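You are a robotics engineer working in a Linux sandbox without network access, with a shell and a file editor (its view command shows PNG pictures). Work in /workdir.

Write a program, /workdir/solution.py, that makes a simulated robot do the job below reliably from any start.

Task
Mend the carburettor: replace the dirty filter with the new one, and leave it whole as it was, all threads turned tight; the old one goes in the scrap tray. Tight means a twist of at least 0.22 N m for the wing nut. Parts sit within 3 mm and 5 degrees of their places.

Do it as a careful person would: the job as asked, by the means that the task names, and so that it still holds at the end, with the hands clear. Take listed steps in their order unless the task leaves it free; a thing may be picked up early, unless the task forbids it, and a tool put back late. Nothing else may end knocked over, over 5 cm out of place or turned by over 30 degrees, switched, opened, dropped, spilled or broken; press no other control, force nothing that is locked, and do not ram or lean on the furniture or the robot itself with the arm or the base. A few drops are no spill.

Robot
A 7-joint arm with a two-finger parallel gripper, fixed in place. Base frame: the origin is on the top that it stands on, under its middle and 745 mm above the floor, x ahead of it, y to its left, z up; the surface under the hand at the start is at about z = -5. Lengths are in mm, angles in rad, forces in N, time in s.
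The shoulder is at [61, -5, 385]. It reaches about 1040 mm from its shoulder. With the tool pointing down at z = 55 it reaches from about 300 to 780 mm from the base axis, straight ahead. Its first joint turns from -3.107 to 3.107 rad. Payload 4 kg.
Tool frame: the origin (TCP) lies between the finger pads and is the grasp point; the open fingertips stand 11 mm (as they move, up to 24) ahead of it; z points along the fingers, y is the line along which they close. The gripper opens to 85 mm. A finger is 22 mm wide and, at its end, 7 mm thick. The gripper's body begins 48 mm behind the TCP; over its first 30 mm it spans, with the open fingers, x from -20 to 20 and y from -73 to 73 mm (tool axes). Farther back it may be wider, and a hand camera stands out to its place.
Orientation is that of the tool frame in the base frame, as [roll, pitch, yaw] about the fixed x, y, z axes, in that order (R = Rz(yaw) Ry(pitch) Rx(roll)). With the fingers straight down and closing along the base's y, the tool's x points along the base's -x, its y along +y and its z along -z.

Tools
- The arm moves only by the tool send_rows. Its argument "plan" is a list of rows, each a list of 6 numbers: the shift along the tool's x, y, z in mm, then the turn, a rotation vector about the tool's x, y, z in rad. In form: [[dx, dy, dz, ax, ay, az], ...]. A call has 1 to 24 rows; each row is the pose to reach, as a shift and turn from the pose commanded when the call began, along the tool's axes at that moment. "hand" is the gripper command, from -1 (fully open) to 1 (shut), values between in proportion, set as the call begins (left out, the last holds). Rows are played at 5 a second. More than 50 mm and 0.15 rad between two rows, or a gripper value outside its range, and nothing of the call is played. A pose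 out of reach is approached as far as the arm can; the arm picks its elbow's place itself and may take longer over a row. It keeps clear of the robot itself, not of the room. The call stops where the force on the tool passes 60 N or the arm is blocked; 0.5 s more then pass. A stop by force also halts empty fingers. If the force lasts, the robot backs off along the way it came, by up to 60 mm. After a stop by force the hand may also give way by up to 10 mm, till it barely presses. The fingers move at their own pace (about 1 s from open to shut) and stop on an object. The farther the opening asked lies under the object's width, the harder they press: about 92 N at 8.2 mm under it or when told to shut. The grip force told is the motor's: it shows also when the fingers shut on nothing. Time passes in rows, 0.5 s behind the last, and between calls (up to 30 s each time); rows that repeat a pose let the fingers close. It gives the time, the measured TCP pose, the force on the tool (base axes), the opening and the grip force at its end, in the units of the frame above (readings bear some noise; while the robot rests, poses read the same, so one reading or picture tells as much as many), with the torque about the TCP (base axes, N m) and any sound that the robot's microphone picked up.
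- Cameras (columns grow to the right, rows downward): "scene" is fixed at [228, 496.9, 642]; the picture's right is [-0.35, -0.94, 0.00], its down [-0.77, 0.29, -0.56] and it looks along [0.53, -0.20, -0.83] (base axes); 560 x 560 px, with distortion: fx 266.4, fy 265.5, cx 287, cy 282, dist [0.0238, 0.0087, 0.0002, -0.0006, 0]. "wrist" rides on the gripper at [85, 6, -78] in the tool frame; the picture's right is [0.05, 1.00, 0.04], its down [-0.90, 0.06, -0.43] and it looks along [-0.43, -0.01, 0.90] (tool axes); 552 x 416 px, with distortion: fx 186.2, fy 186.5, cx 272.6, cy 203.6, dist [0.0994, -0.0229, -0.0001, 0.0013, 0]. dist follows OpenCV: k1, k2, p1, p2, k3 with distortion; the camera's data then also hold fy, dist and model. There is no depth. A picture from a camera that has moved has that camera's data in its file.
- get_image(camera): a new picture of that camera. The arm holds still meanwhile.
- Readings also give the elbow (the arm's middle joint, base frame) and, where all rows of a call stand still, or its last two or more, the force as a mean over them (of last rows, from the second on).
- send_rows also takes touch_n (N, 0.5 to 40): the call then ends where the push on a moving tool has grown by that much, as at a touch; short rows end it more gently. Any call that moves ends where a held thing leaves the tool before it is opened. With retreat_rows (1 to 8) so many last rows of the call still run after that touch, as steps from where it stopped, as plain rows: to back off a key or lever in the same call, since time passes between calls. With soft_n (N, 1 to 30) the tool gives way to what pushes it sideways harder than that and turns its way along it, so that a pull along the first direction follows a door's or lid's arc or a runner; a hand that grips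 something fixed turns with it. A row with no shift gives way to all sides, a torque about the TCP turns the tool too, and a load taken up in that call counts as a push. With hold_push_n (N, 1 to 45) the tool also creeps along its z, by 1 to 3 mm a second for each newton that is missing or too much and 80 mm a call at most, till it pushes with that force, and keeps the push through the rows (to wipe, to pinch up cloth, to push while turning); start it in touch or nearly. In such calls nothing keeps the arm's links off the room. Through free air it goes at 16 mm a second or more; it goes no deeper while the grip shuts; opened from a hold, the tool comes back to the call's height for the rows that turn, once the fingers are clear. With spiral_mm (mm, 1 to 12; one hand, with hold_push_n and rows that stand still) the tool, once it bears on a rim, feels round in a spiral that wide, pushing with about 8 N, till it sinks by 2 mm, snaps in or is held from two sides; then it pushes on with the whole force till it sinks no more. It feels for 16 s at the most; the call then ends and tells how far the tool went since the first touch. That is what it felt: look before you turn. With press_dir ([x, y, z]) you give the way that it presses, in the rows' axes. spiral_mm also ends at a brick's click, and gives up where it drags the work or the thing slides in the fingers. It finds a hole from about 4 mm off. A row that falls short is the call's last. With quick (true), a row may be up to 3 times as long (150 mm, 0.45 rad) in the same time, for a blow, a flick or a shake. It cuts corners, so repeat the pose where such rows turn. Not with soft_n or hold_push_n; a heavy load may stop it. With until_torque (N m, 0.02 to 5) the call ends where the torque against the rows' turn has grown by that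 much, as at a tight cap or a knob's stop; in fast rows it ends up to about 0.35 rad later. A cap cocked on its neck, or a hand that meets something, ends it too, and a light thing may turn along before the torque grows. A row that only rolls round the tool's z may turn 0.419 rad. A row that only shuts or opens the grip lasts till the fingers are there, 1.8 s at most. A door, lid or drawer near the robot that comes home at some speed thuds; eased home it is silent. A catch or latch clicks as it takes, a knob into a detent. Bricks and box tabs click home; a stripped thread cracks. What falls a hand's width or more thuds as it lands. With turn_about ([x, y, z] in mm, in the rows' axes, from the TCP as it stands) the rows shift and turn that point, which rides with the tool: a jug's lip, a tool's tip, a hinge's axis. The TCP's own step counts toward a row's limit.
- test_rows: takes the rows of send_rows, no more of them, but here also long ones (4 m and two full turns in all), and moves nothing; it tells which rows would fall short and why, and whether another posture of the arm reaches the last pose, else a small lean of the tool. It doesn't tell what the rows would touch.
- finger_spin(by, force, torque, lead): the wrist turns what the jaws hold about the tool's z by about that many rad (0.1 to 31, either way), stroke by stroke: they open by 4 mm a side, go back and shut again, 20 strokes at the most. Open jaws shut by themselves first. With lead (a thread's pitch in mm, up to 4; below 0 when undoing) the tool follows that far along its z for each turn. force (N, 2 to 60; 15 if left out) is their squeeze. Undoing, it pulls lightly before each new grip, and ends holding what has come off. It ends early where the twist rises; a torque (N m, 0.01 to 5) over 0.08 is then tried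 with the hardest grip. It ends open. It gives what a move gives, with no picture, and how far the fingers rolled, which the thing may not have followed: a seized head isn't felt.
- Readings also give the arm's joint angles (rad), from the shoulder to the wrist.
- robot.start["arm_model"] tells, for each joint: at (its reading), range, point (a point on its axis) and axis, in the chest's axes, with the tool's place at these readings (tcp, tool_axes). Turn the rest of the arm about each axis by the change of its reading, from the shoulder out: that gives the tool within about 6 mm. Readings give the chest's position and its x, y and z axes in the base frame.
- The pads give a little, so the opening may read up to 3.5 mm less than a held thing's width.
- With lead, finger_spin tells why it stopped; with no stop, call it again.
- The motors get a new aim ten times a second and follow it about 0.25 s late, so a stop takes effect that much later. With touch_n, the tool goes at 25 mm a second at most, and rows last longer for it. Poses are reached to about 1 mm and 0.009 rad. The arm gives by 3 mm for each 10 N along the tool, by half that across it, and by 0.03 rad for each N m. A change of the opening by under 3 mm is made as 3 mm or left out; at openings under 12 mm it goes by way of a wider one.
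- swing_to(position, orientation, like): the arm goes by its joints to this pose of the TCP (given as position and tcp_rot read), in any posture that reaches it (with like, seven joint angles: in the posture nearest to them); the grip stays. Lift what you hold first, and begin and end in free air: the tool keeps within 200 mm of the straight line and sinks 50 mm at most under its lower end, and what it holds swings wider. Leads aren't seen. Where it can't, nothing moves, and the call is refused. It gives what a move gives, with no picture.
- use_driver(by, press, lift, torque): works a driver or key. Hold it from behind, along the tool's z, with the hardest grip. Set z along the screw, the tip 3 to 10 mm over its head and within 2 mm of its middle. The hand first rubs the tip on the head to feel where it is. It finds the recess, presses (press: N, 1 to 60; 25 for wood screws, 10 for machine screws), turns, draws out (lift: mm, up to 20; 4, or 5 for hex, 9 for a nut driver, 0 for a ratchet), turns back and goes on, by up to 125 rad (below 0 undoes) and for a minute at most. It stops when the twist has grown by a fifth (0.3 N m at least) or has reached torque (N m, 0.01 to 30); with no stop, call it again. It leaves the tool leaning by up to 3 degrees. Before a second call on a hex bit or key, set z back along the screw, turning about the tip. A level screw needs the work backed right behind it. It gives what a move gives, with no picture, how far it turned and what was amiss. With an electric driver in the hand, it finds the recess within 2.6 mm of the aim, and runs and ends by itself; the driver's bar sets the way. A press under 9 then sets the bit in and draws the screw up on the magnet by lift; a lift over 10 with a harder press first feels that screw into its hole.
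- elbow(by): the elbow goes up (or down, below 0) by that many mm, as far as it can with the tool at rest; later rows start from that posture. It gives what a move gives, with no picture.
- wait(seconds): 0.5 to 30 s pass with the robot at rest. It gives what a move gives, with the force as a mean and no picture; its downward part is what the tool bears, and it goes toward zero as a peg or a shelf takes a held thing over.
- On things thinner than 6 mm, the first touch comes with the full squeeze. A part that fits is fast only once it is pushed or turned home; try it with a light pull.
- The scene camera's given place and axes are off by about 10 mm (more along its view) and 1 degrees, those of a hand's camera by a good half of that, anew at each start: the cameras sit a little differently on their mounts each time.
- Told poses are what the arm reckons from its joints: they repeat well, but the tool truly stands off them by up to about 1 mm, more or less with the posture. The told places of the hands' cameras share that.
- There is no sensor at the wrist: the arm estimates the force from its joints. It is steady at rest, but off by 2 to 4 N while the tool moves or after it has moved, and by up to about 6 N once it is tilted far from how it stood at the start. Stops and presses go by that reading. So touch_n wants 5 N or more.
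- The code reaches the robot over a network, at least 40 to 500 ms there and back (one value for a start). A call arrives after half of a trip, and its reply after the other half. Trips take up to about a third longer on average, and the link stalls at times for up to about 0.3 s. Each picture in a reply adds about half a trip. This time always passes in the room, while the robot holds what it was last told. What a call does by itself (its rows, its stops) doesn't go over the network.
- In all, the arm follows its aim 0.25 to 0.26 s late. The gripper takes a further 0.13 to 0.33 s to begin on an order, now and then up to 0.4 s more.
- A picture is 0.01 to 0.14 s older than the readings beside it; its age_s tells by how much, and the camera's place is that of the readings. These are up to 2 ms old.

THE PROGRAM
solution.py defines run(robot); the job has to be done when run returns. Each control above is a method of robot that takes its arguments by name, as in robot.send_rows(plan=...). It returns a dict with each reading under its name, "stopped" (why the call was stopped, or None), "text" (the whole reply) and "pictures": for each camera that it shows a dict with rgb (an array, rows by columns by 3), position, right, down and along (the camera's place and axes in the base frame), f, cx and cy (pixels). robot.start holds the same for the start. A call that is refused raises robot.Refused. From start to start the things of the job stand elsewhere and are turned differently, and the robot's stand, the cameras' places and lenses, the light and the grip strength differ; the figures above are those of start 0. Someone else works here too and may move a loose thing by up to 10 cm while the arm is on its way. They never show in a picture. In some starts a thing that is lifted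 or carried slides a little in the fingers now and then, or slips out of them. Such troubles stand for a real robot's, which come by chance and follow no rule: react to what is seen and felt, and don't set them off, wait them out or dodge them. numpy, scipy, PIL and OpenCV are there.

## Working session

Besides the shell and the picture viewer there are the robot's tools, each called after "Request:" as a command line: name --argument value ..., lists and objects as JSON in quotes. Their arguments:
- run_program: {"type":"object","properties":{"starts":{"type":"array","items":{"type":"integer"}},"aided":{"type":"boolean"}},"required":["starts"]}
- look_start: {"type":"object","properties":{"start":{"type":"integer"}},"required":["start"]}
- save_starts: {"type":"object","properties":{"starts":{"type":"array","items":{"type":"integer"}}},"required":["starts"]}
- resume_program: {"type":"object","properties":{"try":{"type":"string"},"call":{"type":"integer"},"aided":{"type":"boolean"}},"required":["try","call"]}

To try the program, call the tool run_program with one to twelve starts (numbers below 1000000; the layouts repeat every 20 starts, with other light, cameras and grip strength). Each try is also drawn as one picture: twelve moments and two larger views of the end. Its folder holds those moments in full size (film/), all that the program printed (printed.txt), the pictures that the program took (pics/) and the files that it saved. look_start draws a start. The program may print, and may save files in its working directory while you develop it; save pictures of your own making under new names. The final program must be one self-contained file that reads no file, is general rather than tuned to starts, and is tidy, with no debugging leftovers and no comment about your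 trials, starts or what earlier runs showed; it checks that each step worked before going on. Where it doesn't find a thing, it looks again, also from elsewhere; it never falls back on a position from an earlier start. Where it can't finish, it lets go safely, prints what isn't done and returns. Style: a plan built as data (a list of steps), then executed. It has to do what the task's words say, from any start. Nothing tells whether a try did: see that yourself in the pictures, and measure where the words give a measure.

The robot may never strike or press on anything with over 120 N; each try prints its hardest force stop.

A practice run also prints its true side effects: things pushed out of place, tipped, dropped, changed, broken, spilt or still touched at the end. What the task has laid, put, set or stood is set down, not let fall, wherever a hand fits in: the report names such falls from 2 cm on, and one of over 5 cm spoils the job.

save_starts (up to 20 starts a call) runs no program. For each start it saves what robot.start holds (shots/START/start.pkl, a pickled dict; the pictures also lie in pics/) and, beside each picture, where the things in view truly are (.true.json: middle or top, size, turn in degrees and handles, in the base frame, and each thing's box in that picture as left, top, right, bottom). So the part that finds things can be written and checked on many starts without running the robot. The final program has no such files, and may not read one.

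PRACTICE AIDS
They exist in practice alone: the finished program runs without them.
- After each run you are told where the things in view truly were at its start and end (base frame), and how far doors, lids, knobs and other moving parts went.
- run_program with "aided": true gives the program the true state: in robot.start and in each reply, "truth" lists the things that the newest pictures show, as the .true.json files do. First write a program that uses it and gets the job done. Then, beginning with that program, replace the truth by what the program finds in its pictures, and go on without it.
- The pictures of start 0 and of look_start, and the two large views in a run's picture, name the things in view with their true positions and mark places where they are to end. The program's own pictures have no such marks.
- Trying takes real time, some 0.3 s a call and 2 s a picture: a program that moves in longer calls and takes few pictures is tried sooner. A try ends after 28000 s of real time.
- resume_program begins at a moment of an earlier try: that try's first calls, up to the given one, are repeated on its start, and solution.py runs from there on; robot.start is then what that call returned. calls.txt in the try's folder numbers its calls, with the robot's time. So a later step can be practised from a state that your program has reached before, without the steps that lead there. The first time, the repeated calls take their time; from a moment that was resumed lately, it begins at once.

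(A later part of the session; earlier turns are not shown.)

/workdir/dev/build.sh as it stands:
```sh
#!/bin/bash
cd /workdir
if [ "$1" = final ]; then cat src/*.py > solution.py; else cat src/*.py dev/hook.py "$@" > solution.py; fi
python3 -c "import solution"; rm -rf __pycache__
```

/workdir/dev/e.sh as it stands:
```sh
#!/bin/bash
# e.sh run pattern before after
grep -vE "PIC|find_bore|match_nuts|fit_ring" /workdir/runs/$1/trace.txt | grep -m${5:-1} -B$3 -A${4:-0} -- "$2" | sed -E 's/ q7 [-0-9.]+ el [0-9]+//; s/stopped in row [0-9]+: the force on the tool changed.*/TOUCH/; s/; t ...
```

View /workdir/runs/023_start5/film.png

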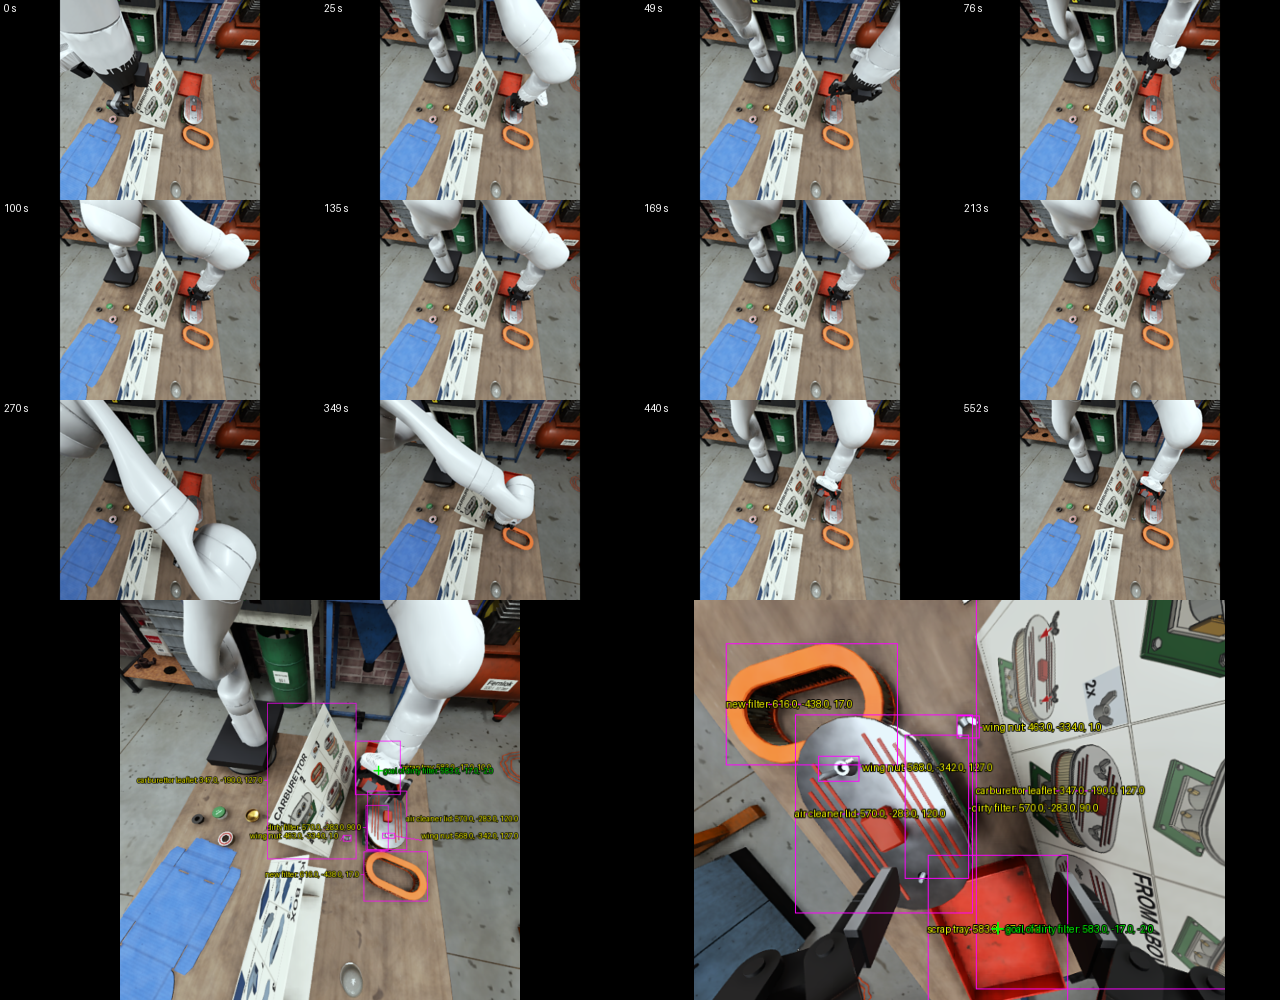

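```bash
cd /workdir && cp -r src /tmp/src_023 && dev/build.sh
```

```text
(no output)
```

Request:
run_program --starts '[20,21,22,23,24,25,26,27,28,29]' --aided true

```text
start 20: the program ran to its end; ended at 1088 s after 514 calls; force stops 0; side effects: none; picture: runs/024_start20/film.png
truly, at the start (base frame, mm): new filter middle [766.0, 82.0, 16.0], turned -100.0 degrees; air cleaner lid middle [580.0, 251.0, 116.0], turned 130.0 degrees; wing nut middle [617.0, 207.0, 122.0], turned 25.0 degrees; wing nut middle [542.0, 295.0, 122.0], turned 130.0 degrees; dirty filter middle [580.0, 251.0, 88.0], turned 130.0 degrees; scrap tray top [431.0, 445.0, -1.0], turned 113.0 degrees; carburettor leaflet middle [285.0, 111.0, 127.0], turned 128.0 degrees; kit box leaflet middle [624.0, -208.0, 127.0], turned -50.0 degrees; hub bearing middle [272.0, -154.0, 5.0], turned -108.0 degrees
truly, at the end (base frame, mm): new filter middle [580.0, 251.0, 88.0], turned 130.0 degrees; air cleaner lid middle [579.0, 252.0, 116.0], turned 130.0 degrees; wing nut middle [617.0, 207.0, 122.0], turned 84.0 degrees; wing nut middle [542.0, 295.0, 122.0], turned 107.0 degrees; dirty filter middle [435.0, 443.0, 20.0], turned -66.0 degrees; scrap tray top [431.0, 445.0, -1.0], turned 113.0 degrees; carburettor leaflet middle [285.0, 111.0, 127.0], turned 128.0 degrees; scrap tray middle [431.0, 445.0, 10.0], turned 113.0 degrees
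truly, parts that move: blue kit box left front ear turns from 90 (shut) to 0 (open) degrees: -0 at the start, -0 to -0 on the way, -0 at the end; blue kit box inner wall turns from 90 (shut) to 0 (open) degrees: -0 at the start, -0 to -0 on the way, -0 at the end; blue kit box wall top turns from 90 (shut) to 0 (open) degrees: -0 at the start, -0 to -0 on the way, -0 at the end; blue kit box front wall turns from 90 (shut) to 0 (open) degrees: -0 at the start, -0 to -0 on the way, -0 at the end
The filter is replaced and both wing nuts are tight.

start 21: the program ran to its end; ended at 953 s after 472 calls; force stops 0; side effects: none; picture: runs/024_start21/film.png
truly, at the start (base frame, mm): new filter middle [526.0, -394.0, 15.0], turned -121.0 degrees; air cleaner lid middle [585.0, -231.0, 114.0], turned 92.0 degrees; wing nut middle [587.0, -288.0, 120.0], turned 92.0 degrees; wing nut middle [582.0, -174.0, 121.0], turned -126.0 degrees; dirty filter middle [585.0, -231.0, 86.0], turned 92.0 degrees; scrap tray top [576.0, 35.0, -2.0], turned 96.0 degrees; carburettor leaflet middle [273.0, -138.0, 127.0], turned 90.0 degrees
truly, at the end (base frame, mm): new filter middle [585.0, -231.0, 86.0], turned 92.0 degrees; air cleaner lid middle [586.0, -231.0, 114.0], turned 92.0 degrees; wing nut middle [587.0, -288.0, 120.0], turned 8.0 degrees; wing nut middle [582.0, -174.0, 120.0], turned -151.0 degrees; dirty filter middle [581.0, 39.0, 20.0], turned -84.0 degrees; scrap tray top [576.0, 35.0, -2.0], turned 96.0 degrees; carburettor leaflet middle [273.0, -138.0, 127.0], turned 90.0 degrees; scrap tray middle [576.0, 35.0, 10.0], turned 96.0 degrees
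truly, parts that move: blue kit box left front ear turns from 90 (shut) to 0 (open) degrees: -0 at the start, -0 to -0 on the way, -0 at the end; blue kit box left side turns from 90 (shut) to 0 (open) degrees: 0 at the start, 0 to 0 on the way, 0 at the end; blue kit box left back ear turns from 90 (shut) to 0 (open) degrees: 0 at the start, 0 to 0 on the way, 0 at the end
The filter is replaced and both wing nuts are tight.

start 22: the program ran to its end; ended at 1164 s after 544 calls; force stops 0; side effects: none; picture: runs/024_start22/film.png
truly, at the start (base frame, mm): new filter middle [767.0, 74.0, 13.0], turned 18.0 degrees; air cleaner lid middle [616.0, 224.0, 114.0], turned 132.0 degrees; wing nut middle [655.0, 180.0, 119.0], turned 132.0 degrees; wing nut middle [577.0, 267.0, 121.0], turned -129.0 degrees; dirty filter middle [616.0, 224.0, 85.0], turned 132.0 degrees; scrap tray top [469.0, 438.0, -5.0], turned 141.0 degrees; carburettor leaflet middle [298.0, 178.0, 124.0], turned 133.0 degrees; hub bearing middle [333.0, -107.0, 2.0], turned -18.0 degrees
truly, at the end (base frame, mm): new filter middle [616.0, 224.0, 85.0], turned -48.0 degrees; air cleaner lid middle [617.0, 225.0, 114.0], turned 132.0 degrees; wing nut middle [655.0, 180.0, 119.0], turned -130.0 degrees; wing nut middle [577.0, 267.0, 119.0], turned -127.0 degrees; dirty filter middle [471.0, 439.0, 17.0], turned -39.0 degrees; scrap tray top [469.0, 438.0, -5.0], turned 141.0 degrees; carburettor leaflet middle [298.0, 178.0, 124.0], turned 133.0 degrees; scrap tray middle [469.0, 438.0, 7.0], turned 141.0 degrees
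truly, parts that move: blue kit box left front ear turns from 90 (shut) to 0 (open) degrees: -0 at the start, -0 to -0 on the way, -0 at the end; blue kit box left side turns from 90 (shut) to 0 (open) degrees: 0 at the start, 0 to 0 on the way, 0 at the end; blue kit box left back ear turns from 90 (shut) to 0 (open) degrees: 0 at the start, 0 to 0 on the way, 0 at the end; blue kit box left lid wing turns from 90 (shut) to 0 (open) degrees: 0 at the start, 0 to 0 on the way, 0 at the end
take off the lid: the lid bears on something too soon
The filter is replaced and both wing nuts are tight.

start 23: the program ran to its end; ended at 1157 s after 541 calls; force stops 0; side effects: none; picture: runs/024_start23/film.png
truly, at the start (base frame, mm): new filter middle [585.0, -377.0, 13.0], turned -68.0 degrees; air cleaner lid middle [590.0, -204.0, 110.0], turned 96.0 degrees; wing nut middle [595.0, -260.0, 116.0], turned -111.0 degrees; wing nut middle [584.0, -148.0, 116.0], turned 96.0 degrees; dirty filter middle [590.0, -204.0, 82.0], turned 96.0 degrees; scrap tray top [560.0, 54.0, -4.0], turned 105.0 degrees; carburettor leaflet middle [264.0, -92.0, 125.0], turned 92.0 degrees; kit box leaflet middle [369.0, -609.0, 125.0], turned -84.0 degrees
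truly, at the end (base frame, mm): new filter middle [590.0, -204.0, 82.0], turned 96.0 degrees; air cleaner lid middle [591.0, -204.0, 110.0], turned 96.0 degrees; wing nut middle [595.0, -260.0, 116.0], turned -157.0 degrees; wing nut middle [584.0, -148.0, 116.0], turned -155.0 degrees; dirty filter middle [564.0, 46.0, 17.0], turned -75.0 degrees; scrap tray top [560.0, 54.0, -4.0], turned 105.0 degrees; carburettor leaflet middle [264.0, -92.0, 125.0], turned 92.0 degrees; scrap tray middle [560.0, 54.0, 6.0], turned 105.0 degrees
truly, parts that move: blue kit box left side turns from 90 (shut) to 0 (open) degrees: 0 at the start, 0 to 0 on the way, 0 at the end; blue kit box left front ear turns from 90 (shut) to 0 (open) degrees: -0 at the start, -0 to -0 on the way, -0 at the end
The filter is replaced and both wing nuts are tight.

start 24: the program ran to its end; ended at 1204 s after 530 calls; force stops 0; side effects: none; picture: runs/024_start24/film.png
truly, at the start (base frame, mm): new filter middle [663.0, -485.0, 12.0], turned 125.0 degrees; air cleaner lid middle [627.0, -281.0, 111.0], turned 86.0 degrees; wing nut middle [623.0, -339.0, 117.0], turned -171.0 degrees; wing nut middle [632.0, -224.0, 118.0], turned 52.0 degrees; dirty filter middle [627.0, -281.0, 83.0], turned 86.0 degrees; scrap tray top [642.0, -17.0, -6.0], turned 87.0 degrees; carburettor leaflet middle [375.0, -142.0, 123.0], turned 97.0 degrees; scrap tray middle [642.0, -17.0, 6.0], turned 87.0 degrees
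truly, at the end (base frame, mm): new filter middle [627.0, -281.0, 83.0], turned -95.0 degrees; air cleaner lid middle [627.0, -281.0, 111.0], turned 86.0 degrees; wing nut middle [623.0, -339.0, 117.0], turned 28.0 degrees; wing nut middle [632.0, -224.0, 117.0], turned 44.0 degrees; dirty filter middle [644.0, -15.0, 16.0], turned -94.0 degrees; scrap tray top [642.0, -17.0, -6.0], turned 87.0 degrees; carburettor leaflet middle [375.0, -142.0, 123.0], turned 97.0 degrees; scrap tray middle [642.0, -17.0, 6.0], turned 87.0 degrees
truly, parts that move: blue kit box left front ear turns from 90 (shut) to 0 (open) degrees: -0 at the start, -0 to -0 on the way, -0 at the end; blue kit box inner wall turns from 90 (shut) to 0 (open) degrees: -0 at the start, -0 to -0 on the way, -0 at the end; blue kit box wall top turns from 90 (shut) to 0 (open) degrees: -0 at the start, -0 to -0 on the way, -0 at the end; blue kit box front wall turns from 90 (shut) to 0 (open) degrees: -0 at the start, -0 to -0 on the way, -0 at the end; blue kit box left side turns from 90 (shut) to 0 (open) degrees: 0 at the start, 0 to 0 on the way, 0 at the end
The filter is replaced and both wing nuts are tight.

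start 25: the program ran to its end; ended at 1101 s after 485 calls; force stops 0; side effects: none; picture: runs/024_start25/film.png
truly, at the start (base frame, mm): new filter middle [616.0, -438.0, 17.0], turned -16.0 degrees; air cleaner lid middle [570.0, -283.0, 120.0], turned 89.0 degrees; wing nut middle [568.0, -342.0, 127.0], turned 179.0 degrees; wing nut middle [571.0, -223.0, 126.0], turned 89.0 degrees; dirty filter middle [570.0, -283.0, 90.0], turned 89.0 degrees; scrap tray top [583.0, -17.0, -2.0], turned 80.0 degrees
truly, at the end (base frame, mm): new filter middle [569.0, -282.0, 90.0], turned 88.0 degrees; air cleaner lid middle [569.0, -282.0, 120.0], turned 88.0 degrees; wing nut middle [568.0, -342.0, 126.0], turned 167.0 degrees; wing nut middle [571.0, -223.0, 126.0], turned -176.0 degrees; dirty filter middle [579.0, -17.0, 21.0], turned 80.0 degrees; scrap tray top [583.0, -17.0, -2.0], turned 80.0 degrees; carburettor leaflet middle [347.0, -190.0, 127.0], turned 80.0 degrees; scrap tray middle [583.0, -17.0, 10.0], turned 80.0 degrees
truly, parts that move: blue kit box left front ear turns from 90 (shut) to 0 (open) degrees: -0 at the start, -0 to -0 on the way, -0 at the end; blue kit box left side turns from 90 (shut) to 0 (open) degrees: 0 at the start, 0 to 0 on the way, 0 at the end
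The filter is replaced and both wing nuts are tight.

start 26: the program ran to its end; ended at 982 s after 490 calls; force stops 0; side effects: none; picture: runs/024_start26/film.png
truly, at the start (base frame, mm): new filter middle [159.0, -776.0, 20.0], turned -53.0 degrees; air cleaner lid middle [271.0, -634.0, 124.0], turned 44.0 degrees; wing nut middle [228.0, -676.0, 130.0], turned 44.0 degrees; wing nut middle [315.0, -593.0, 131.0], turned 79.0 degrees; dirty filter middle [271.0, -634.0, 94.0], turned 44.0 degrees; scrap tray top [464.0, -497.0, 2.0], turned 56.0 degrees; carburettor leaflet middle [210.0, -395.0, 131.0], turned 35.0 degrees
truly, at the end (base frame, mm): air cleaner lid middle [271.0, -634.0, 124.0], turned 44.0 degrees; wing nut middle [228.0, -676.0, 130.0], turned -46.0 degrees; wing nut middle [315.0, -593.0, 130.0], turned 34.0 degrees; dirty filter middle [457.0, -487.0, 24.0], turned 56.0 degrees; scrap tray top [464.0, -497.0, 2.0], turned 56.0 degrees; carburettor leaflet middle [210.0, -395.0, 131.0], turned 35.0 degrees; scrap tray middle [464.0, -497.0, 13.0], turned 56.0 degrees
truly, parts that move: blue kit box inner wall turns from 90 (shut) to 0 (open) degrees: -0 at the start, -0 to -0 on the way, -0 at the end; blue kit box wall top turns from 90 (shut) to 0 (open) degrees: -0 at the start, -0 to -0 on the way, -0 at the end; blue kit box left front ear turns from 90 (shut) to 0 (open) degrees: -0 at the start, -0 to -0 on the way, -0 at the end; blue kit box front wall turns from 90 (shut) to 0 (open) degrees: -0 at the start, -0 to -0 on the way, -0 at the end; blue kit box right front ear turns from 90 (shut) to 0 (open) degrees: -0 at the start, -0 to -0 on the way, -0 at the end
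The filter is replaced and both wing nuts are tight.

start 27: the program ran to its end; ended at 1465 s after 615 calls; force stops 0; side effects: none; picture: runs/024_start27/film.png
truly, at the start (base frame, mm): new filter middle [569.0, -423.0, 13.0], turned -44.0 degrees; air cleaner lid middle [568.0, -175.0, 112.0], turned 95.0 degrees; wing nut middle [573.0, -232.0, 117.0], turned 95.0 degrees; wing nut middle [562.0, -118.0, 117.0], turned 95.0 degrees; dirty filter middle [568.0, -175.0, 83.0], turned 95.0 degrees; scrap tray top [560.0, 59.0, -5.0], turned 91.0 degrees; carburettor leaflet middle [276.0, -73.0, 124.0], turned 108.0 degrees; scrap tray middle [560.0, 59.0, 7.0], turned 91.0 degrees
truly, at the end (base frame, mm): new filter middle [568.0, -175.0, 83.0], turned 95.0 degrees; air cleaner lid middle [568.0, -174.0, 112.0], turned 96.0 degrees; wing nut middle [573.0, -232.0, 117.0], turned -163.0 degrees; wing nut middle [562.0, -118.0, 117.0], turned -148.0 degrees; dirty filter middle [556.0, 55.0, 17.0], turned 90.0 degrees; scrap tray top [560.0, 59.0, -5.0], turned 91.0 degrees; carburettor leaflet middle [276.0, -73.0, 124.0], turned 108.0 degrees; scrap tray middle [560.0, 59.0, 7.0], turned 91.0 degrees
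truly, parts that move: blue kit box left front ear turns from 90 (shut) to 0 (open) degrees: -0 at the start, -0 to -0 on the way, -0 at the end; blue kit box left side turns from 90 (shut) to 0 (open) degrees: 0 at the start, 0 to 0 on the way, 0 at the end; blue kit box left back ear turns from 90 (shut) to 0 (open) degrees: 0 at the start, 0 to 0 on the way, 0 at the end; blue kit box left lid wing turns from 90 (shut) to 0 (open) degrees: 0 at the start, 0 to 0 on the way, 0 at the end
take off the lid: the lid bears on something too soon
screw the right wing nut tight: the right wing nut doesn't take the thread
The filter is replaced and both wing nuts are tight.

start 28: the program ran to its end; ended at 994 s after 463 calls; force stops 0; side effects: none; picture: runs/024_start28/film.png
truly, at the start (base frame, mm): new filter middle [702.0, -229.0, 21.0], turned -155.0 degrees; air cleaner lid middle [621.0, -86.0, 122.0], turned 95.0 degrees; wing nut middle [626.0, -144.0, 129.0], turned 60.0 degrees; wing nut middle [616.0, -27.0, 128.0], turned 6.0 degrees; dirty filter middle [621.0, -86.0, 93.0], turned 95.0 degrees; scrap tray top [611.0, 149.0, 4.0], turned 99.0 degrees; carburettor leaflet middle [310.0, -43.0, 132.0], turned 97.0 degrees; scrap tray middle [611.0, 149.0, 15.0], turned 99.0 degrees
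truly, at the end (base frame, mm): new filter middle [622.0, -86.0, 93.0], turned 95.0 degrees; air cleaner lid middle [622.0, -86.0, 122.0], turned 95.0 degrees; wing nut middle [626.0, -144.0, 128.0], turned -172.0 degrees; wing nut middle [616.0, -27.0, 128.0], turned -134.0 degrees; dirty filter middle [623.0, 138.0, 25.0], turned -81.0 degrees; scrap tray top [611.0, 149.0, 4.0], turned 99.0 degrees; carburettor leaflet middle [310.0, -43.0, 132.0], turned 97.0 degrees; scrap tray middle [611.0, 149.0, 15.0], turned 99.0 degrees
truly, parts that move: blue kit box left front ear turns from 90 (shut) to 0 (open) degrees: -0 at the start, -0 to -0 on the way, -0 at the end; blue kit box left side turns from 90 (shut) to 0 (open) degrees: 0 at the start, 0 to 0 on the way, 0 at the end; blue kit box inner wall turns from 90 (shut) to 0 (open) degrees: 0 at the start, 0 to 0 on the way, 0 at the end; blue kit box wall top turns from 90 (shut) to 0 (open) degrees: -0 at the start, -0 to -0 on the way, -0 at the end; blue kit box front wall turns from 90 (shut) to 0 (open) degrees: -0 at the start, -0 to -0 on the way, -0 at the end
The filter is replaced and both wing nuts are tight.

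start 29: the program ran to its end; ended at 1096 s after 519 calls; force stops 0; side effects: none; picture: runs/024_start29/film.png
truly, at the start (base frame, mm): new filter middle [588.0, -425.0, 15.0], turned 102.0 degrees; air cleaner lid middle [571.0, -178.0, 116.0], turned 93.0 degrees; wing nut middle [573.0, -236.0, 123.0], turned 174.0 degrees; wing nut middle [568.0, -120.0, 121.0], turned -148.0 degrees; dirty filter middle [571.0, -178.0, 87.0], turned 93.0 degrees; scrap tray top [559.0, 60.0, -3.0], turned 101.0 degrees; carburettor leaflet middle [290.0, -108.0, 125.0], turned 95.0 degrees; kit box leaflet middle [326.0, -569.0, 125.0], turned -88.0 degrees
truly, at the end (base frame, mm): new filter middle [570.0, -178.0, 87.0], turned -88.0 degrees; air cleaner lid middle [570.0, -178.0, 116.0], turned 93.0 degrees; wing nut middle [573.0, -236.0, 121.0], turned -149.0 degrees; wing nut middle [568.0, -120.0, 121.0], turned -140.0 degrees; dirty filter middle [561.0, 59.0, 19.0], turned -79.0 degrees; scrap tray top [559.0, 60.0, -3.0], turned 101.0 degrees; carburettor leaflet middle [290.0, -108.0, 125.0], turned 95.0 degrees; scrap tray middle [559.0, 60.0, 9.0], turned 101.0 degrees
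truly, parts that move: blue kit box left front ear turns from 90 (shut) to 0 (open) degrees: -0 at the start, -0 to -0 on the way, -0 at the end; blue kit box left side turns from 90 (shut) to 0 (open) degrees: 0 at the start, 0 to 0 on the way, 0 at the end; blue kit box left back ear turns from 90 (shut) to 0 (open) degrees: 0 at the start, 0 to 0 on the way, 0 at the end
The filter is replaced and both wing nuts are tight.
```

```bash
cd /workdir && dev/e.sh 024_start22 "bears on" 22 14; dev/e.sh 024_start27 "bears on" 22 12
```

```text
 c206 look_at/travel/move t 450.0 [560.9 203.6 186.5] y22.0 t14.1 F [1.8, -0.2, -0.8] Mz -0.03 w 84.7 g 0.0
 c207 look_at/travel/move t 451.1 [561.3 201.6 186.9] y21.9 t14.1 F [0.6, 1.5, -0.8] Mz -0.09 w 84.7 g 0.0
 * measure lid [616.2 223.9 110.4] y-48.4 t0.2 d [0.2 0.1 0.1] TRUE [616, 224, 114] y132.0 t0 z[102, 126]
 * pick_up lid rough False cost 0.0 tool [616.1 223.8 135.9] y41.6 t0.2
 c209 transfer/pick_up/set_opening t 453.9 [561.3 201.7 186.9] y21.9 t14.1 F [0.7, 1.5, -0.8] Mz -0.08 w 54.0 g 0.0
 c210 pick_up/travel/move t 455.8 [617. 223.6 181.6] y41.6 t0.3 F [-2.2, 0.2, -0.1] Mz -0.18 w 54.0 g 0.0
 * track lid [616.2 223.9 110.4] y-48.5 t0.9 d [0. 0. 0.] TRUE [616, 224, 114] y132.0 t0 z[102, 126]
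 c212 lay_aside/transfer/pick_up t 460.8 [616.8 223.7 136.9] y41.5 t0.3 F [0.3, 0.7, 1.7] Mz -0.05 w 54.0 g 0.0
 * track lid [616.2 223.6 110.1] y-48.5 t0.6 d [-0. -0.3 -0.3] TRUE [616, 224, 114] y132.0 t0 z[102, 126]
 c214 transfer/pick_up/set_opening t 462.9 [616.8 223.7 137. ] y41.6 t0.3 F [0.5, 0.3, 1.9] Mz -0.11 w 34.8 g 56.3
 c215 transfer/pick_up/feel t 465.6 [616.6 223.5 158.7] y41.5 t0.3 F [-0.3, 0.8, -3.4] Mz -0.29 w 34.8 g 55.4
 * track lid [616.2 222.9 131.9] y-48.4 t0.9 d [-0.1 -0.5 -0.2] TRUE [617, 224, 136] y132.0 t0 z[124, 148]
 c217 bring_over/rise_for/move t 467.0 [616.9 224.2 172.8] y41.5 t0.2 F [0.1, 1.6, -1.8] Mz -0.11 w 34.8 g 54.8
 * track lid [616.2 223.5 146. ] y-48.4 t0.8 d [-0.2 -0.1 0. ] TRUE [617, 224, 150] y132.0 t0 z[138, 162]
 c219 bring_over/travel/move t 471.9 [760.7 -64. 171.6] y63.9 t1.0 F [0, 0.3, -1.6] Mz -0.16 w 34.8 g 56.3
 * track lid [760.4 -65.2 145. ] y-26.1 t0.3 d [0.2 0. 0.1] TRUE [761, -65, 149] y154.0 t1 z[136, 162]
 c221 put_down/bring_over/move t 473.3 [760.6 -64.4 171.1] y63.9 t1.1 F [1.4, -0.1, -2.5] Mz -0.09 w 34.8 g 55.8
 c222 put_down/bring_over/move t 478.8 [760.7 -64.9 52.5] y63.9 t1.1 F [0.1, 2, 0.2] Mz -0.05 w 34.8 g 55.7
 c223 put_down/bring_over/move t 480.1 [760. -64.5 41.9] y63.9 t1.1 F [0.5, 1.2, -0.3] Mz -0.09 w 34.8 g 56.2
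 * track lid [759.5 -65.4 15.2] y-26.1 t0.8 d [-0. 0.2 -0. ] TRUE [760, -65, 19] y154.0 t1 z[6, 33]
 * lower lid goal [760.3 -65.3 -0.6] y-25.9 t0.0 tool z 26.1
 c225 put_down/lower/feel t 482.1 [761.3 -64.2 38.7] y63.9 t0.9 F [-0.5, 1.1, 1] Mz -0.01 w 34.8 g 55.5 TOUCH
!! take off the lid: the lid bears on something too soon
 c226 bring_over/rise_for/move t 484.8 [760.6 -64.3 101.8] y63.9 t0.9 F [0.3, -0.4, -3.4] Mz -0.16 w 34.8 g 56.0
 * track lid [760. -65.2 75.4] y-26.2 t0.8 d [-0.1 -0. 0.3] TRUE [760, -65, 79] y154.0 t1 z[66, 92]
 c228 bring_over/travel/move t 486.2 [759.8 -64.6 101.5] y63.9 t0.2 F [-0.8, -0.4, -0.1] Mz -0.12 w 34.8 g 56.0
 * track lid [759.6 -65.2 75.1] y-26.1 t0.2 d [0.1 0. 0. ] TRUE [760, -65, 79] y154.0 t0 z[66, 91]
 c230 put_down/bring_over/move t 487.6 [759.8 -64.7 101.5] y63.9 t0.2 F [-0.7, -0.4, 0.1] Mz -0.13 w 34.8 g 55.9
 c231 put_down/bring_over/move t 491.1 [759.9 -64.5 41.1] y63.9 t0.2 F [0.6, -0.6, -2.8] Mz -0.06 w 34.8 g 56.2
 * track lid [759.7 -65. 15. ] y-26.1 t0.1 d [0. 0.1 0.3] TRUE [760, -64, 19] y154.0 t0 z[6, 31]
 * lower lid goal [760.3 -65.3 -0.6] y-25.9 t0.0 tool z 25.5
 c233 put_down/lower/feel t 492.9 [760.7 -64.5 38.8] y63.9 t0.2 F [-0.7, 0.2, 0.8] Mz -0.03 w 34.8 g 55.7 TOUCH
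 c234 travel/rise_for/move t 497.8 [729.3 -61.4 334.6] y64.0 t0.2 F [1.3, 1.1, 0] Mz -0.28 w 34.8 g 56.0
 c235 park_by_touch/travel/move t 498.8 [730.1 -62.4 335. ] y63.9 t0.2 F [-0.6, 0.9, -1.3] Mz -0.22 w 34.8 g 55.7
 c236 park_by_touch/travel/move t 504.3 [744.3 -64.5 217.1] y63.9 t0.2 F [-0.5, -0.2, 1.3] Mz -0.02 w 34.8 g 55.5
 c237 park_by_touch/travel/move t 509.8 [759.7 -65.1 99.9] y64.0 t0.1 F [-0.3, 0.8, 0.7] Mz -0.04 w 34.8 g 56.0
 c238 park_by_touch/travel/move t 510.9 [759.7 -65.8 94.6] y63.9 t0.1 F [-1, 0.1, -0.9] Mz -0.11 w 34.8 g 56.1

 c212 look_at/travel/move t 521.5 [ 504. -157.3 181.9] y-19.0 t14.4 F [0.7, -0.6, -0.8] Mz -0.07 w 85.2 g 0.1
 * measure lid [ 567.9 -176.5 109.1] y-84.7 t0.2 d [ 0.2 -0.8 0.5] TRUE [568, -175, 112] y95.0 t0 z[100, 123]
 * pick_up lid rough False cost 0.0 tool [ 568. -176.5 134.8] y5.3 t0.2
 c214 transfer/pick_up/set_opening t 525.0 [ 504.1 -157.3 182.2] y-18.9 t14.4 F [0.7, -0.6, -0.9] Mz -0.09 w 53.1 g 0.0
 c215 pick_up/travel/move t 527.1 [ 567.2 -176.3 179.8] y5.3 t0.1 F [-0.4, 0.1, -2.1] Mz 0.03 w 53.1 g 0.1
 * track lid [ 568.2 -175.8 108.9] y-84.8 t0.7 d [ 0.3 0.7 -0.2] TRUE [568, -175, 112] y95.0 t0 z[100, 123]
 c217 lay_aside/transfer/pick_up t 532.8 [ 567.4 -176.6 134.5] y5.2 t0.0 F [-0.6, -0.8, -0.7] Mz -0.13 w 53.1 g 0.1
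 * track lid [ 568. -176.2 108.7] y-84.8 t0.5 d [ 0.1 0.3 -0.4] TRUE [568, -175, 112] y95.0 t0 z[100, 123]
 c219 transfer/pick_up/set_opening t 535.7 [ 567.4 -176.7 134.9] y5.2 t0.0 F [-0.9, -0.4, 1.4] Mz 0.05 w 34.5 g 91.6
 c220 transfer/pick_up/feel t 538.6 [ 568.2 -176.4 156.1] y5.2 t0.0 F [0.5, 1, -2.6] Mz -0.09 w 34.5 g 92.1
 * track lid [ 568.5 -176.7 129.7] y-85.0 t0.5 d [-0.3 -0.3 -0.6] TRUE [569, -176, 133] y95.0 t0 z[121, 145]
 c222 bring_over/rise_for/move t 540.6 [ 567.3 -176.2 172.2] y5.2 t0.0 F [-0.8, -1, -4.4] Mz -0.12 w 34.5 g 91.3
 * track lid [ 568. -176.2 145.7] y-84.9 t0.5 d [ 0.5 0.3 -0.1] TRUE [568, -176, 149] y95.0 t0 z[137, 161]
 c224 bring_over/travel/move t 545.6 [408.6 99.1 172. ] y5.6 t0.5 F [-0.9, 0.2, -2] Mz -0.1 w 34.5 g 92.7
 c225 bring_over/travel/move t 546.9 [409.6 99.1 172.4] y5.6 t0.5 F [-0.7, 0.1, -2.4] Mz 0.1 w 34.5 g 91.5
 * track lid [409.8 99. 146.3] y-84.5 t0.0 d [-0.4 -0. 0.3] TRUE [410, 100, 149] y96.0 t0 z[136, 162]
 c227 put_down/bring_over/move t 548.9 [409.6 99.1 172.4] y5.6 t0.5 F [-0.6, 0.1, -2.3] Mz 0.11 w 34.5 g 91.4
 c228 put_down/bring_over/move t 554.6 [410.4 99.3 56.4] y5.6 t0.5 F [-1.3, -0.1, -1.7] Mz -0.08 w 34.5 g 91.8
 c229 put_down/bring_over/move t 556.4 [410. 99.8 42.1] y5.6 t0.6 F [-0.6, -1, -2] Mz -0.09 w 34.5 g 91.7
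 * track lid [410.4 99.2 15.9] y-84.6 t0.2 d [ 0.2 -0.4 -0. ] TRUE [410, 100, 19] y96.0 t0 z[6, 32]
 * lower lid goal [410.1 99.1 0.1] y-84.8 t0.0 tool z 26.3
 c231 put_down/lower/feel t 558.8 [410.9 99.6 38.8] y5.6 t0.6 F [-0.1, -0.1, -1.1] Mz 0.02 w 34.5 g 91.8 TOUCH
!! take off the lid: the lid bears on something too soon
 c232 bring_over/rise_for/move t 561.3 [409.9 99.1 72.1] y5.6 t0.5 F [-0.1, 0.1, -3.6] Mz -0.02 w 34.5 g 91.8
 * track lid [410.1 98.5 45.7] y-84.6 t0.1 d [-0.1 -0.1 -0.3] TRUE [410, 99, 49] y96.0 t0 z[36, 62]
 c234 bring_over/travel/move t 563.3 [409.8 99.1 72.5] y5.6 t0.5 F [-0.2, -0.1, -4.3] Mz -0.1 w 34.5 g 92.1
 * track lid [410.2 98.5 46.2] y-84.5 t0.1 d [0.1 0. 0.1] TRUE [410, 99, 49] y96.0 t0 z[37, 62]
 c236 put_down/bring_over/move t 565.3 [409.8 99.1 72.4] y5.6 t0.5 F [-0.2, -0.2, -4.1] Mz -0.1 w 34.5 g 91.6
 c237 put_down/bring_over/move t 567.8 [410.1 99.4 41.9] y5.6 t0.6 F [-0.7, -0.2, -3] Mz 0.13 w 34.5 g 91.6
 * track lid [410.2 99. 15.9] y-84.5 t0.3 d [-0.2 0.2 0.4] TRUE [410, 100, 19] y96.0 t0 z[6, 32]
 * lower lid goal [410.1 99.1 0.1] y-84.8 t0.0 tool z 26.1
 c239 put_down/lower/feel t 570.2 [410.5 99.6 38.9] y5.6 t0.5 F [-1.4, 0.4, -0.2] Mz 0.0 w 34.5 g 91.2 TOUCH
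 c240 travel/rise_for/move t 574.9 [410. 99.6 296. ] y5.6 t0.5 F [-0.4, -0.9, -2.9] Mz -0.08 w 33.9 g 91.5
 c241 park_by_touch/travel/move t 576.2 [410.7 98.9 295.8] y5.1 t0.1 F [-1.3, -0.8, -2.5] Mz 0.06 w 33.9 g 91.8
 c242 park_by_touch/travel/move t 581.9 [410.1 98.6 177.9] y5.2 t0.1 F [0.2, -0.8, -3.5] Mz -0.01 w 33.9 g 91.8
```

```bash
cd /workdir && dev/e.sh 024_start27 "take the thread" 52 40 | cut -c1-165
```

```text
 * measure right wing nut [ 654.8 -336.1 1.6] y120.3 t0.0 d [-0.3 -0.4 0. ] TRUE [655, -335, 0] y-59.0 t0 z[-9, 8]
 * pick_up right wing nut rough False cost 0.0 tool [ 654.8 -336.1 18.1] y-59.7 t0.0
 c445 start_thread/pick_up/set_opening t 1052.2 [ 602.5 -405.9 50.6] y51.0 t0.3 F [-0.1, 0.1, -2.7] Mz -0.06 w 30.3 g 0.0
 c446 travel/rise_for/move t 1053.7 [ 602.7 -405.8 63.4] y51.0 t0.2 F [-0.7, 0.4, -2.4] Mz -0.14 w 30.3 g 0.4
 c447 pick_up/travel/move t 1057.7 [ 654.6 -336.2 63. ] y-59.5 t0.1 F [0.1, -1.1, -2.2] Mz -0.24 w 30.3 g 0.1
 * track right wing nut [ 654.8 -336.1 1.6] y-59.7 t0.0 d [0. 0. 0.] TRUE [655, -335, 0] y-59.0 t0 z[-9, 8]
 c449 screw_on_nut/start_thread/pick_up t 1063.2 [ 655.1 -336.2 18.5] y-59.4 t0.1 F [-0.7, -0.2, 0.2] Mz -0.01 w 30.3 g 0.1
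 * track right wing nut [ 654.8 -336.1 1.6] y-59.7 t0.0 d [0. 0. 0.] TRUE [655, -335, 0] y-59.0 t0 z[-9, 8]
 c451 start_thread/pick_up/set_opening t 1066.0 [ 655.2 -336.3 18.8] y-59.4 t0.1 F [-0.6, -0.3, 0.2] Mz -0.01 w 13.2 g 91.9
 c452 start_thread/pick_up/feel t 1068.7 [ 655.3 -336.2 37. ] y-59.4 t0.1 F [-0.1, -0.8, -1] Mz 0.02 w 13.2 g 90.7
 * track right wing nut [ 655.1 -335.9 19.8] y-59.4 t0.1 d [0. 0. 0.] TRUE [655, -335, 18] y-59.0 t0 z[9, 26]
 c454 bring_over/rise_for/move t 1071.8 [ 655.4 -336.1 165.2] y-59.4 t0.1 F [0.4, -0.5, -1.8] Mz -0.11 w 13.2 g 91.6
 * track right wing nut [ 655.2 -335.8 148. ] y-59.4 t0.1 d [0. 0. 0.] TRUE [655, -335, 146] y-59.0 t0 z[138, 155]
 c456 bring_over/travel/move t 1076.8 [ 572.9 -232.4 165.1] y65.5 t0.4 F [-0.4, -0.4, -2.2] Mz 0.09 w 13.2 g 91.7
 * track right wing nut [ 572.7 -232.7 147.9] y65.5 t0.4 d [0. 0. 0.] TRUE [573, -233, 146] y66.0 t0 z[137, 155]
 c458 start_thread/bring_over/move t 1078.8 [ 572.9 -232.3 165. ] y65.5 t0.2 F [0, -0.6, -2] Mz -0.04 w 13.2 g 91.8
 c459 start_thread/bring_over/move t 1080.5 [ 572.9 -232.3 155.2] y65.5 t0.2 F [-0.7, -0.2, -1.5] Mz -0.1 w 13.2 g 92.2
 * track right wing nut [ 572.8 -232.7 138. ] y65.5 t0.2 d [0. 0. 0.] TRUE [573, -233, 137] y66.0 t0 z[128, 145]
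 * lower right wing nut goal [ 572.4 -232.6 125.5] y65.6 t0.0 tool z 142.7
 c461 start_thread/lower/feel t 1083.5 [ 572. -233.4 142.8] y65.5 t0.1 F [-3.9, 0, -0.4] Mz -0.13 w 13.2 g 92.0 TOUCH
 c462 attempt/screw_on_nut/start_thread t 1084.8 [ 572. -233.4 142.8] y65.5 t0.1 F [-4.6, 0, 1.4] Mz -0.12 w 13.2 g 91.8
 c463 screw_on_nut/start_thread/roll t 1090.5 [ 572.9 -232.1 142.5] y-125.0 t0.3 F [-1.9, 1.7, 1.8] Mz -0.23 w 13.2 g 91.7
 c464 screw_on_nut/start_thread/roll t 1092.0 [ 572.9 -232.3 142.5] y-148.7 t0.4 F [1.9, 1.5, 0.3] Mz 0.0 w 13.2 g 91.6
 c465 start_thread/thread_holds/feel t 1094.0 [ 571.9 -233.3 149.4] y-148.5 t0.1 F [-1.4, 0, -2] Mz -0.08 w 13.2 g 91.7
 c466 bring_over/rise_for/move t 1095.3 [ 571.9 -232.5 165.1] y-148.5 t0.2 F [-0.9, -0.8, -0.6] Mz 0.04 w 13.2 g 91.2
 * track right wing nut [ 572.3 -232.3 147.9] y-148.5 t0.2 d [0. 0. 0.] TRUE [572, -233, 146] y-141.0 t5 z[136, 156]
 c468 bring_over/travel/move t 1101.6 [ 571.7 -233.8 164.6] y41.8 t0.2 F [-0.5, -0.1, -1.6] Mz 0.01 w 13.2 g 91.5
 c469 bring_over/travel/move t 1103.3 [ 572.1 -233.5 164.5] y65.7 t0.2 F [0.1, 0.2, -2] Mz -0.07 w 13.2 g 92.2
 * track right wing nut [ 572.8 -232.1 147.3] y65.7 t0.2 d [0.8 1.8 0. ] TRUE [573, -232, 146] y74.0 t6 z[136, 156]
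 c471 start_thread/bring_over/move t 1105.4 [ 571. -235.3 164.7] y65.7 t0.2 F [0.7, -0.4, -2] Mz 0.01 w 13.2 g 91.7
 c472 start_thread/bring_over/move t 1106.9 [ 570.8 -235.5 154.9] y65.7 t0.2 F [0.4, -0.1, -1.9] Mz -0.16 w 13.2 g 92.1
 * track right wing nut [ 571.5 -234.1 137.7] y65.7 t0.2 d [0. 0. 0.] TRUE [572, -234, 136] y74.0 t6 z[126, 146]
 * lower right wing nut goal [ 571.8 -234. 125.5] y65.6 t0.0 tool z 142.7
 c474 start_thread/lower/feel t 1110.1 [ 572.1 -233.2 142.9] y65.9 t0.3 F [-0.5, 3.3, 0.1] Mz -0.13 w 12.9 g 91.6 TOUCH
 c475 attempt/screw_on_nut/start_thread t 1111.4 [ 572.1 -233.3 142.9] y65.9 t0.4 F [-0.6, 3.7, 1.2] Mz -0.12 w 12.9 g 91.6
 c476 screw_on_nut/start_thread/roll t 1117.1 [ 573. -232. 142.7] y-124.8 t0.4 F [-3.3, -2.4, 3.8] Mz -0.17 w 12.9 g 91.9
 c477 screw_on_nut/start_thread/roll t 1118.6 [ 573.2 -232.3 142.7] y-148.8 t0.6 F [-3.1, -0.5, 4.7] Mz -0.04 w 12.9 g 91.6
 c478 start_thread/thread_holds/feel t 1120.5 [ 575.2 -230.7 148.8] y-148.8 t0.1 F [0.2, -0.2, -1.4] Mz -0.05 w 12.9 g 91.8
 c479 bring_over/rise_for/move t 1121.9 [ 575.4 -231.6 163.9] y-148.8 t0.1 F [-0.9, -0.1, -1.1] Mz -0.15 w 12.9 g 91.4
 * track right wing nut [ 574.1 -232.4 146.7] y-148.8 t0.1 d [0. 0. 0.] TRUE [575, -232, 145] y-131.0 t6 z[135, 155]
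 c481 bring_over/travel/move t 1128.2 [ 572.6 -232.3 164.1] y42.0 t0.1 F [-1.6, -0.4, -1] Mz -0.19 w 12.9 g 91.6
 c482 bring_over/travel/move t 1130.0 [ 572.7 -232.6 164.4] y65.5 t0.2 F [-0.8, -1.2, -1.1] Mz -0.23 w 12.9 g 91.7
 * track right wing nut [ 573.4 -231.2 147.2] y65.5 t0.2 d [0. 0. 0.] TRUE [574, -231, 146] y83.0 t6 z[135, 156]
 c484 start_thread/bring_over/move t 1131.8 [ 572.6 -232.7 164.5] y65.4 t0.2 F [-0.8, -1.2, -1.2] Mz -0.24 w 12.9 g 91.5
 c485 start_thread/bring_over/move t 1133.3 [ 572.6 -232.9 154.4] y65.9 t0.1 F [-0.6, -0.5, -1.8] Mz -0.02 w 12.9 g 91.8
 * track right wing nut [ 573.3 -231.5 137.2] y65.9 t0.1 d [0. 0. 0.] TRUE [574, -231, 136] y84.0 t6 z[126, 146]
 * lower right wing nut goal [ 573. -231.2 125.5] y65.6 t0.0 tool z 142.7
 c487 start_thread/lower/feel t 1136.3 [ 572.1 -233.1 142.9] y65.9 t0.1 F [-1.3, 0.1, 0.2] Mz 0.0 w 12.9 g 91.3 TOUCH
 c488 attempt/screw_on_nut/start_thread t 1137.7 [ 572.2 -233.2 142.9] y65.9 t0.1 F [-1.4, 0.2, 2.1] Mz -0.01 w 12.9 g 92.0
 c489 screw_on_nut/start_thread/roll t 1143.4 [ 572.6 -231.9 142.9] y-124.8 t0.3 F [-0.6, 0.2, 2.8] Mz -0.24 w 12.3 g 91.6
 c490 screw_on_nut/start_thread/roll t 1144.9 [ 572.8 -232.2 142.9] y-148.6 t0.3 F [-1, 0.9, 2.8] Mz -0.11 w 12.3 g 91.6
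 c491 start_thread/thread_holds/feel t 1146.8 [ 572.9 -232.8 149.2] y-148.4 t0.3 F [-0.5, -0.7, -2.4] Mz -0.13 w 12.3 g 91.8
!! screw the right wing nut tight: the right wing nut doesn't take the thread
 c492 bring_over/rise_for/move t 1149.5 [ 572. -232.5 161.3] y-148.4 t0.3 F [-1.3, -0.2, -1.5] Mz -0.06 w 12.3 g 91.7
 * track right wing nut [ 570.7 -233.4 144.1] y-148.4 t0.3 d [0. 0. 0.] TRUE [572, -233, 142] y-130.0 t6 z[132, 153]
 c494 bring_over/travel/move t 1153.5 [ 535.3 -358.1 160.4] y-62.2 t0.1 F [-0.5, 0, -0.6] Mz -0.2 w 12.3 g 92.1
 * track right wing nut [ 536.1 -359.5 143.2] y-62.2 t0.1 d [0. 0. 0.] TRUE [537, -359, 142] y-44.0 t6 z[132, 152]
 c496 put_down/bring_over/move t 1155.5 [ 535.4 -358. 160.6] y-62.3 t0.1 F [-0.4, -0.1, -0.6] Mz -0.21 w 12.3 g 91.6
 c497 put_down/bring_over/move t 1161.2 [ 535.5 -358.2 40.3] y-62.3 t0.1 F [-0.5, -0.3, -1.3] Mz -0.15 w 12.3 g 91.6
 c498 put_down/bring_over/move t 1162.8 [ 536.1 -358.3 30.8] y-62.3 t0.1 F [-0.4, -0.1, -1.3] Mz -0.1 w 12.3 g 91.9
 * track right wing nut [ 536.9 -359.7 13.6] y-62.3 t0.1 d [0. 0. 0.] TRUE [537, -359, 12] y-44.0 t6 z[2, 22]
 * lower right wing nut goal [ 536.2 -359.3 1.6] y-62.3 t0.0 tool z 18.8
 c500 put_down/lower/feel t 1165.8 [ 535.5 -358.5 19.1] y-62.3 t0.1 F [-0.4, -0.2, 1.3] Mz -0.15 w 12.3 g 91.3 TOUCH
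 c501 put_down/release/set_opening t 1167.5 [ 535.5 -358.6 19.1] y-62.3 t0.1 F [-0.2, -0.6, 0.8] Mz -0.15 w 30.3 g 0.0
 c502 put_down/release/move t 1169.6 [ 535.9 -358.3 63.8] y-62.3 t0.1 F [-1.2, 0.4, -2.5] Mz -0.08 w 30.3 g 0.1
 c503 attempt/attempt/let_go t 1175.3 [ 535.9 -358.4 180.7] y-62.3 t0.1 F [-1.1, -0.4, -0.9] Mz -0.05 w 30.3 g 0.2
 c504 attempt/attempt/let_go t 1177.2 [ 535.7 -357.6 199.7] y-62.2 t0.1 F [0.1, -0.1, -2.5] Mz 0.0 w 30.0 g 0.0
 c505 look_at/travel/move t 1182.2 [ 521.1 -439.6 49.6] y83.3 t0.2 F [-0.3, -0.4, -1.3] Mz 0.05 w 30.0 g 0.0
 c506 close_up/look_at/set_opening t 1184.0 [ 521.1 -439.7 49.8] y83.2 t0.2 F [-0.3, -0.4, -1.3] Mz 0.03 w 85.2 g 0.0
 * measure right wing nut [ 535.9 -358.7 1.6] y135.4 t0.0 d [-0.3 1.2 0. ] TRUE [536, -358, 0] y-43.0 t0 z[-9, 8]
 * pick_up right wing nut rough False cost 0.0 tool [ 535.9 -358.7 18.1] y-44.6 t0.0
 c508 start_thread/pick_up/set_opening t 1187.6 [ 521.1 -439.7 49.7] y83.2 t0.2 F [-0.3, -0.5, -1.3] Mz 0.05 w 30.3 g 0.1
 c509 travel/rise_for/move t 1188.9 [ 520.7 -439.5 62.5] y83.2 t0.2 F [-1.3, -0.5, -1.3] Mz -0.12 w 30.3 g 0.1
 c510 pick_up/travel/move t 1193.3 [ 536.5 -358.4 63.1] y-44.6 t0.1 F [-0.9, -1.5, -1.1] Mz -0.05 w 30.3 g 0.0
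 * track right wing nut [ 535.9 -358.7 1.6] y-44.6 t0.0 d [0. 0. 0.] TRUE [536, -358, 0] y-43.0 t0 z[-9, 8]
 c512 screw_on_nut/start_thread/pick_up t 1198.8 [ 536.3 -358.7 18.2] y-44.5 t0.1 F [-0.6, 0.2, -0.4] Mz 0.12 w 30.3 g 0.0
 * track right wing nut [ 535.9 -358.7 1.6] y-44.6 t0.0 d [0. 0. 0.] TRUE [536, -358, 0] y-43.0 t0 z[-9, 8]
 c514 start_thread/pick_up/set_opening t 1201.3 [ 536.3 -358.7 18.4] y-44.5 t0.1 F [-0.6, 0.1, -0.3] Mz 0.11 w 13.2 g 91.8
 c515 start_thread/pick_up/feel t 1204.0 [ 535.9 -359.5 36.3] y-44.5 t0.1 F [-0.6, -1.1, -0.9] Mz -0.25 w 13.2 g 92.0
 * track right wing nut [ 535.7 -359.3 19.5] y-44.5 t0.1 d [0. 0. 0.] TRUE [536, -359, 18] y-43.0 t0 z[9, 26]
 c517 bring_over/rise_for/move t 1207.2 [ 536.3 -358.8 164.6] y-44.5 t0.1 F [0.2, -0.1, -0.8] Mz -0.19 w 13.2 g 92.0
 * track right wing nut [ 536.1 -358.6 147.8] y-44.5 t0.1 d [0. 0. 0.] TRUE [537, -358, 146] y-43.0 t0 z[137, 155]
 c519 bring_over/travel/move t 1211.7 [ 572.1 -232.2 163.9] y65.7 t0.0 F [-0.4, -0.7, -1.9] Mz 0.14 w 13.2 g 91.5
 * track right wing nut [ 572. -232.5 147.1] y65.7 t0.0 d [0. 0. 0.] TRUE [573, -232, 146] y67.0 t0 z[137, 154]
 c521 start_thread/bring_over/move t 1213.5 [ 572. -232.4 163.9] y65.5 t0.0 F [-0.3, -0.6, -1.9] Mz 0.14 w 13.2 g 91.2
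 c522 start_thread/bring_over/move t 1215.0 [ 572.2 -232.5 154. ] y65.5 t0.0 F [-0.7, 0.1, -1.4] Mz -0.23 w 13.2 g 91.8
 * track right wing nut [ 572.1 -232.8 137.2] y65.5 t0.0 d [0. 0. 0.] TRUE [573, -232, 136] y67.0 t0 z[127, 144]
 * lower right wing nut goal [ 572.4 -232.6 125.5] y65.6 t0.0 tool z 142.3
 c524 start_thread/lower/feel t 1218.4 [ 572.4 -232.3 141.4] y65.5 t0.0 F [-0.3, -1.4, -0.6] Mz 0.04 w 13.2 g 91.9 TOUCH
 c525 attempt/screw_on_nut/start_thread t 1219.7 [ 572.4 -232.3 141.4] y65.5 t0.0 F [-1, -1.3, 1.6] Mz 0.05 w 13.2 g 91.9
 c526 screw_on_nut/start_thread/roll t 1225.4 [ 572.3 -233. 140.9] y-125.0 t0.1 F [-1.1, -0.3, 2.1] Mz -0.24 w 13.2 g 91.6
 c527 screw_on_nut/start_thread/roll t 1226.9 [ 572.1 -232.9 140.9] y-149.1 t0.1 F [-1.6, -1.2, 2.1] Mz -0.09 w 13.2 g 91.6
 c528 start_thread/thread_holds/feel t 1228.9 [ 572.1 -232.9 140.9] y-148.9 t0.1 F [-0.6, -1.2, -1.4] Mz -0.14 w 13.2 g 91.9 TOUCH
```

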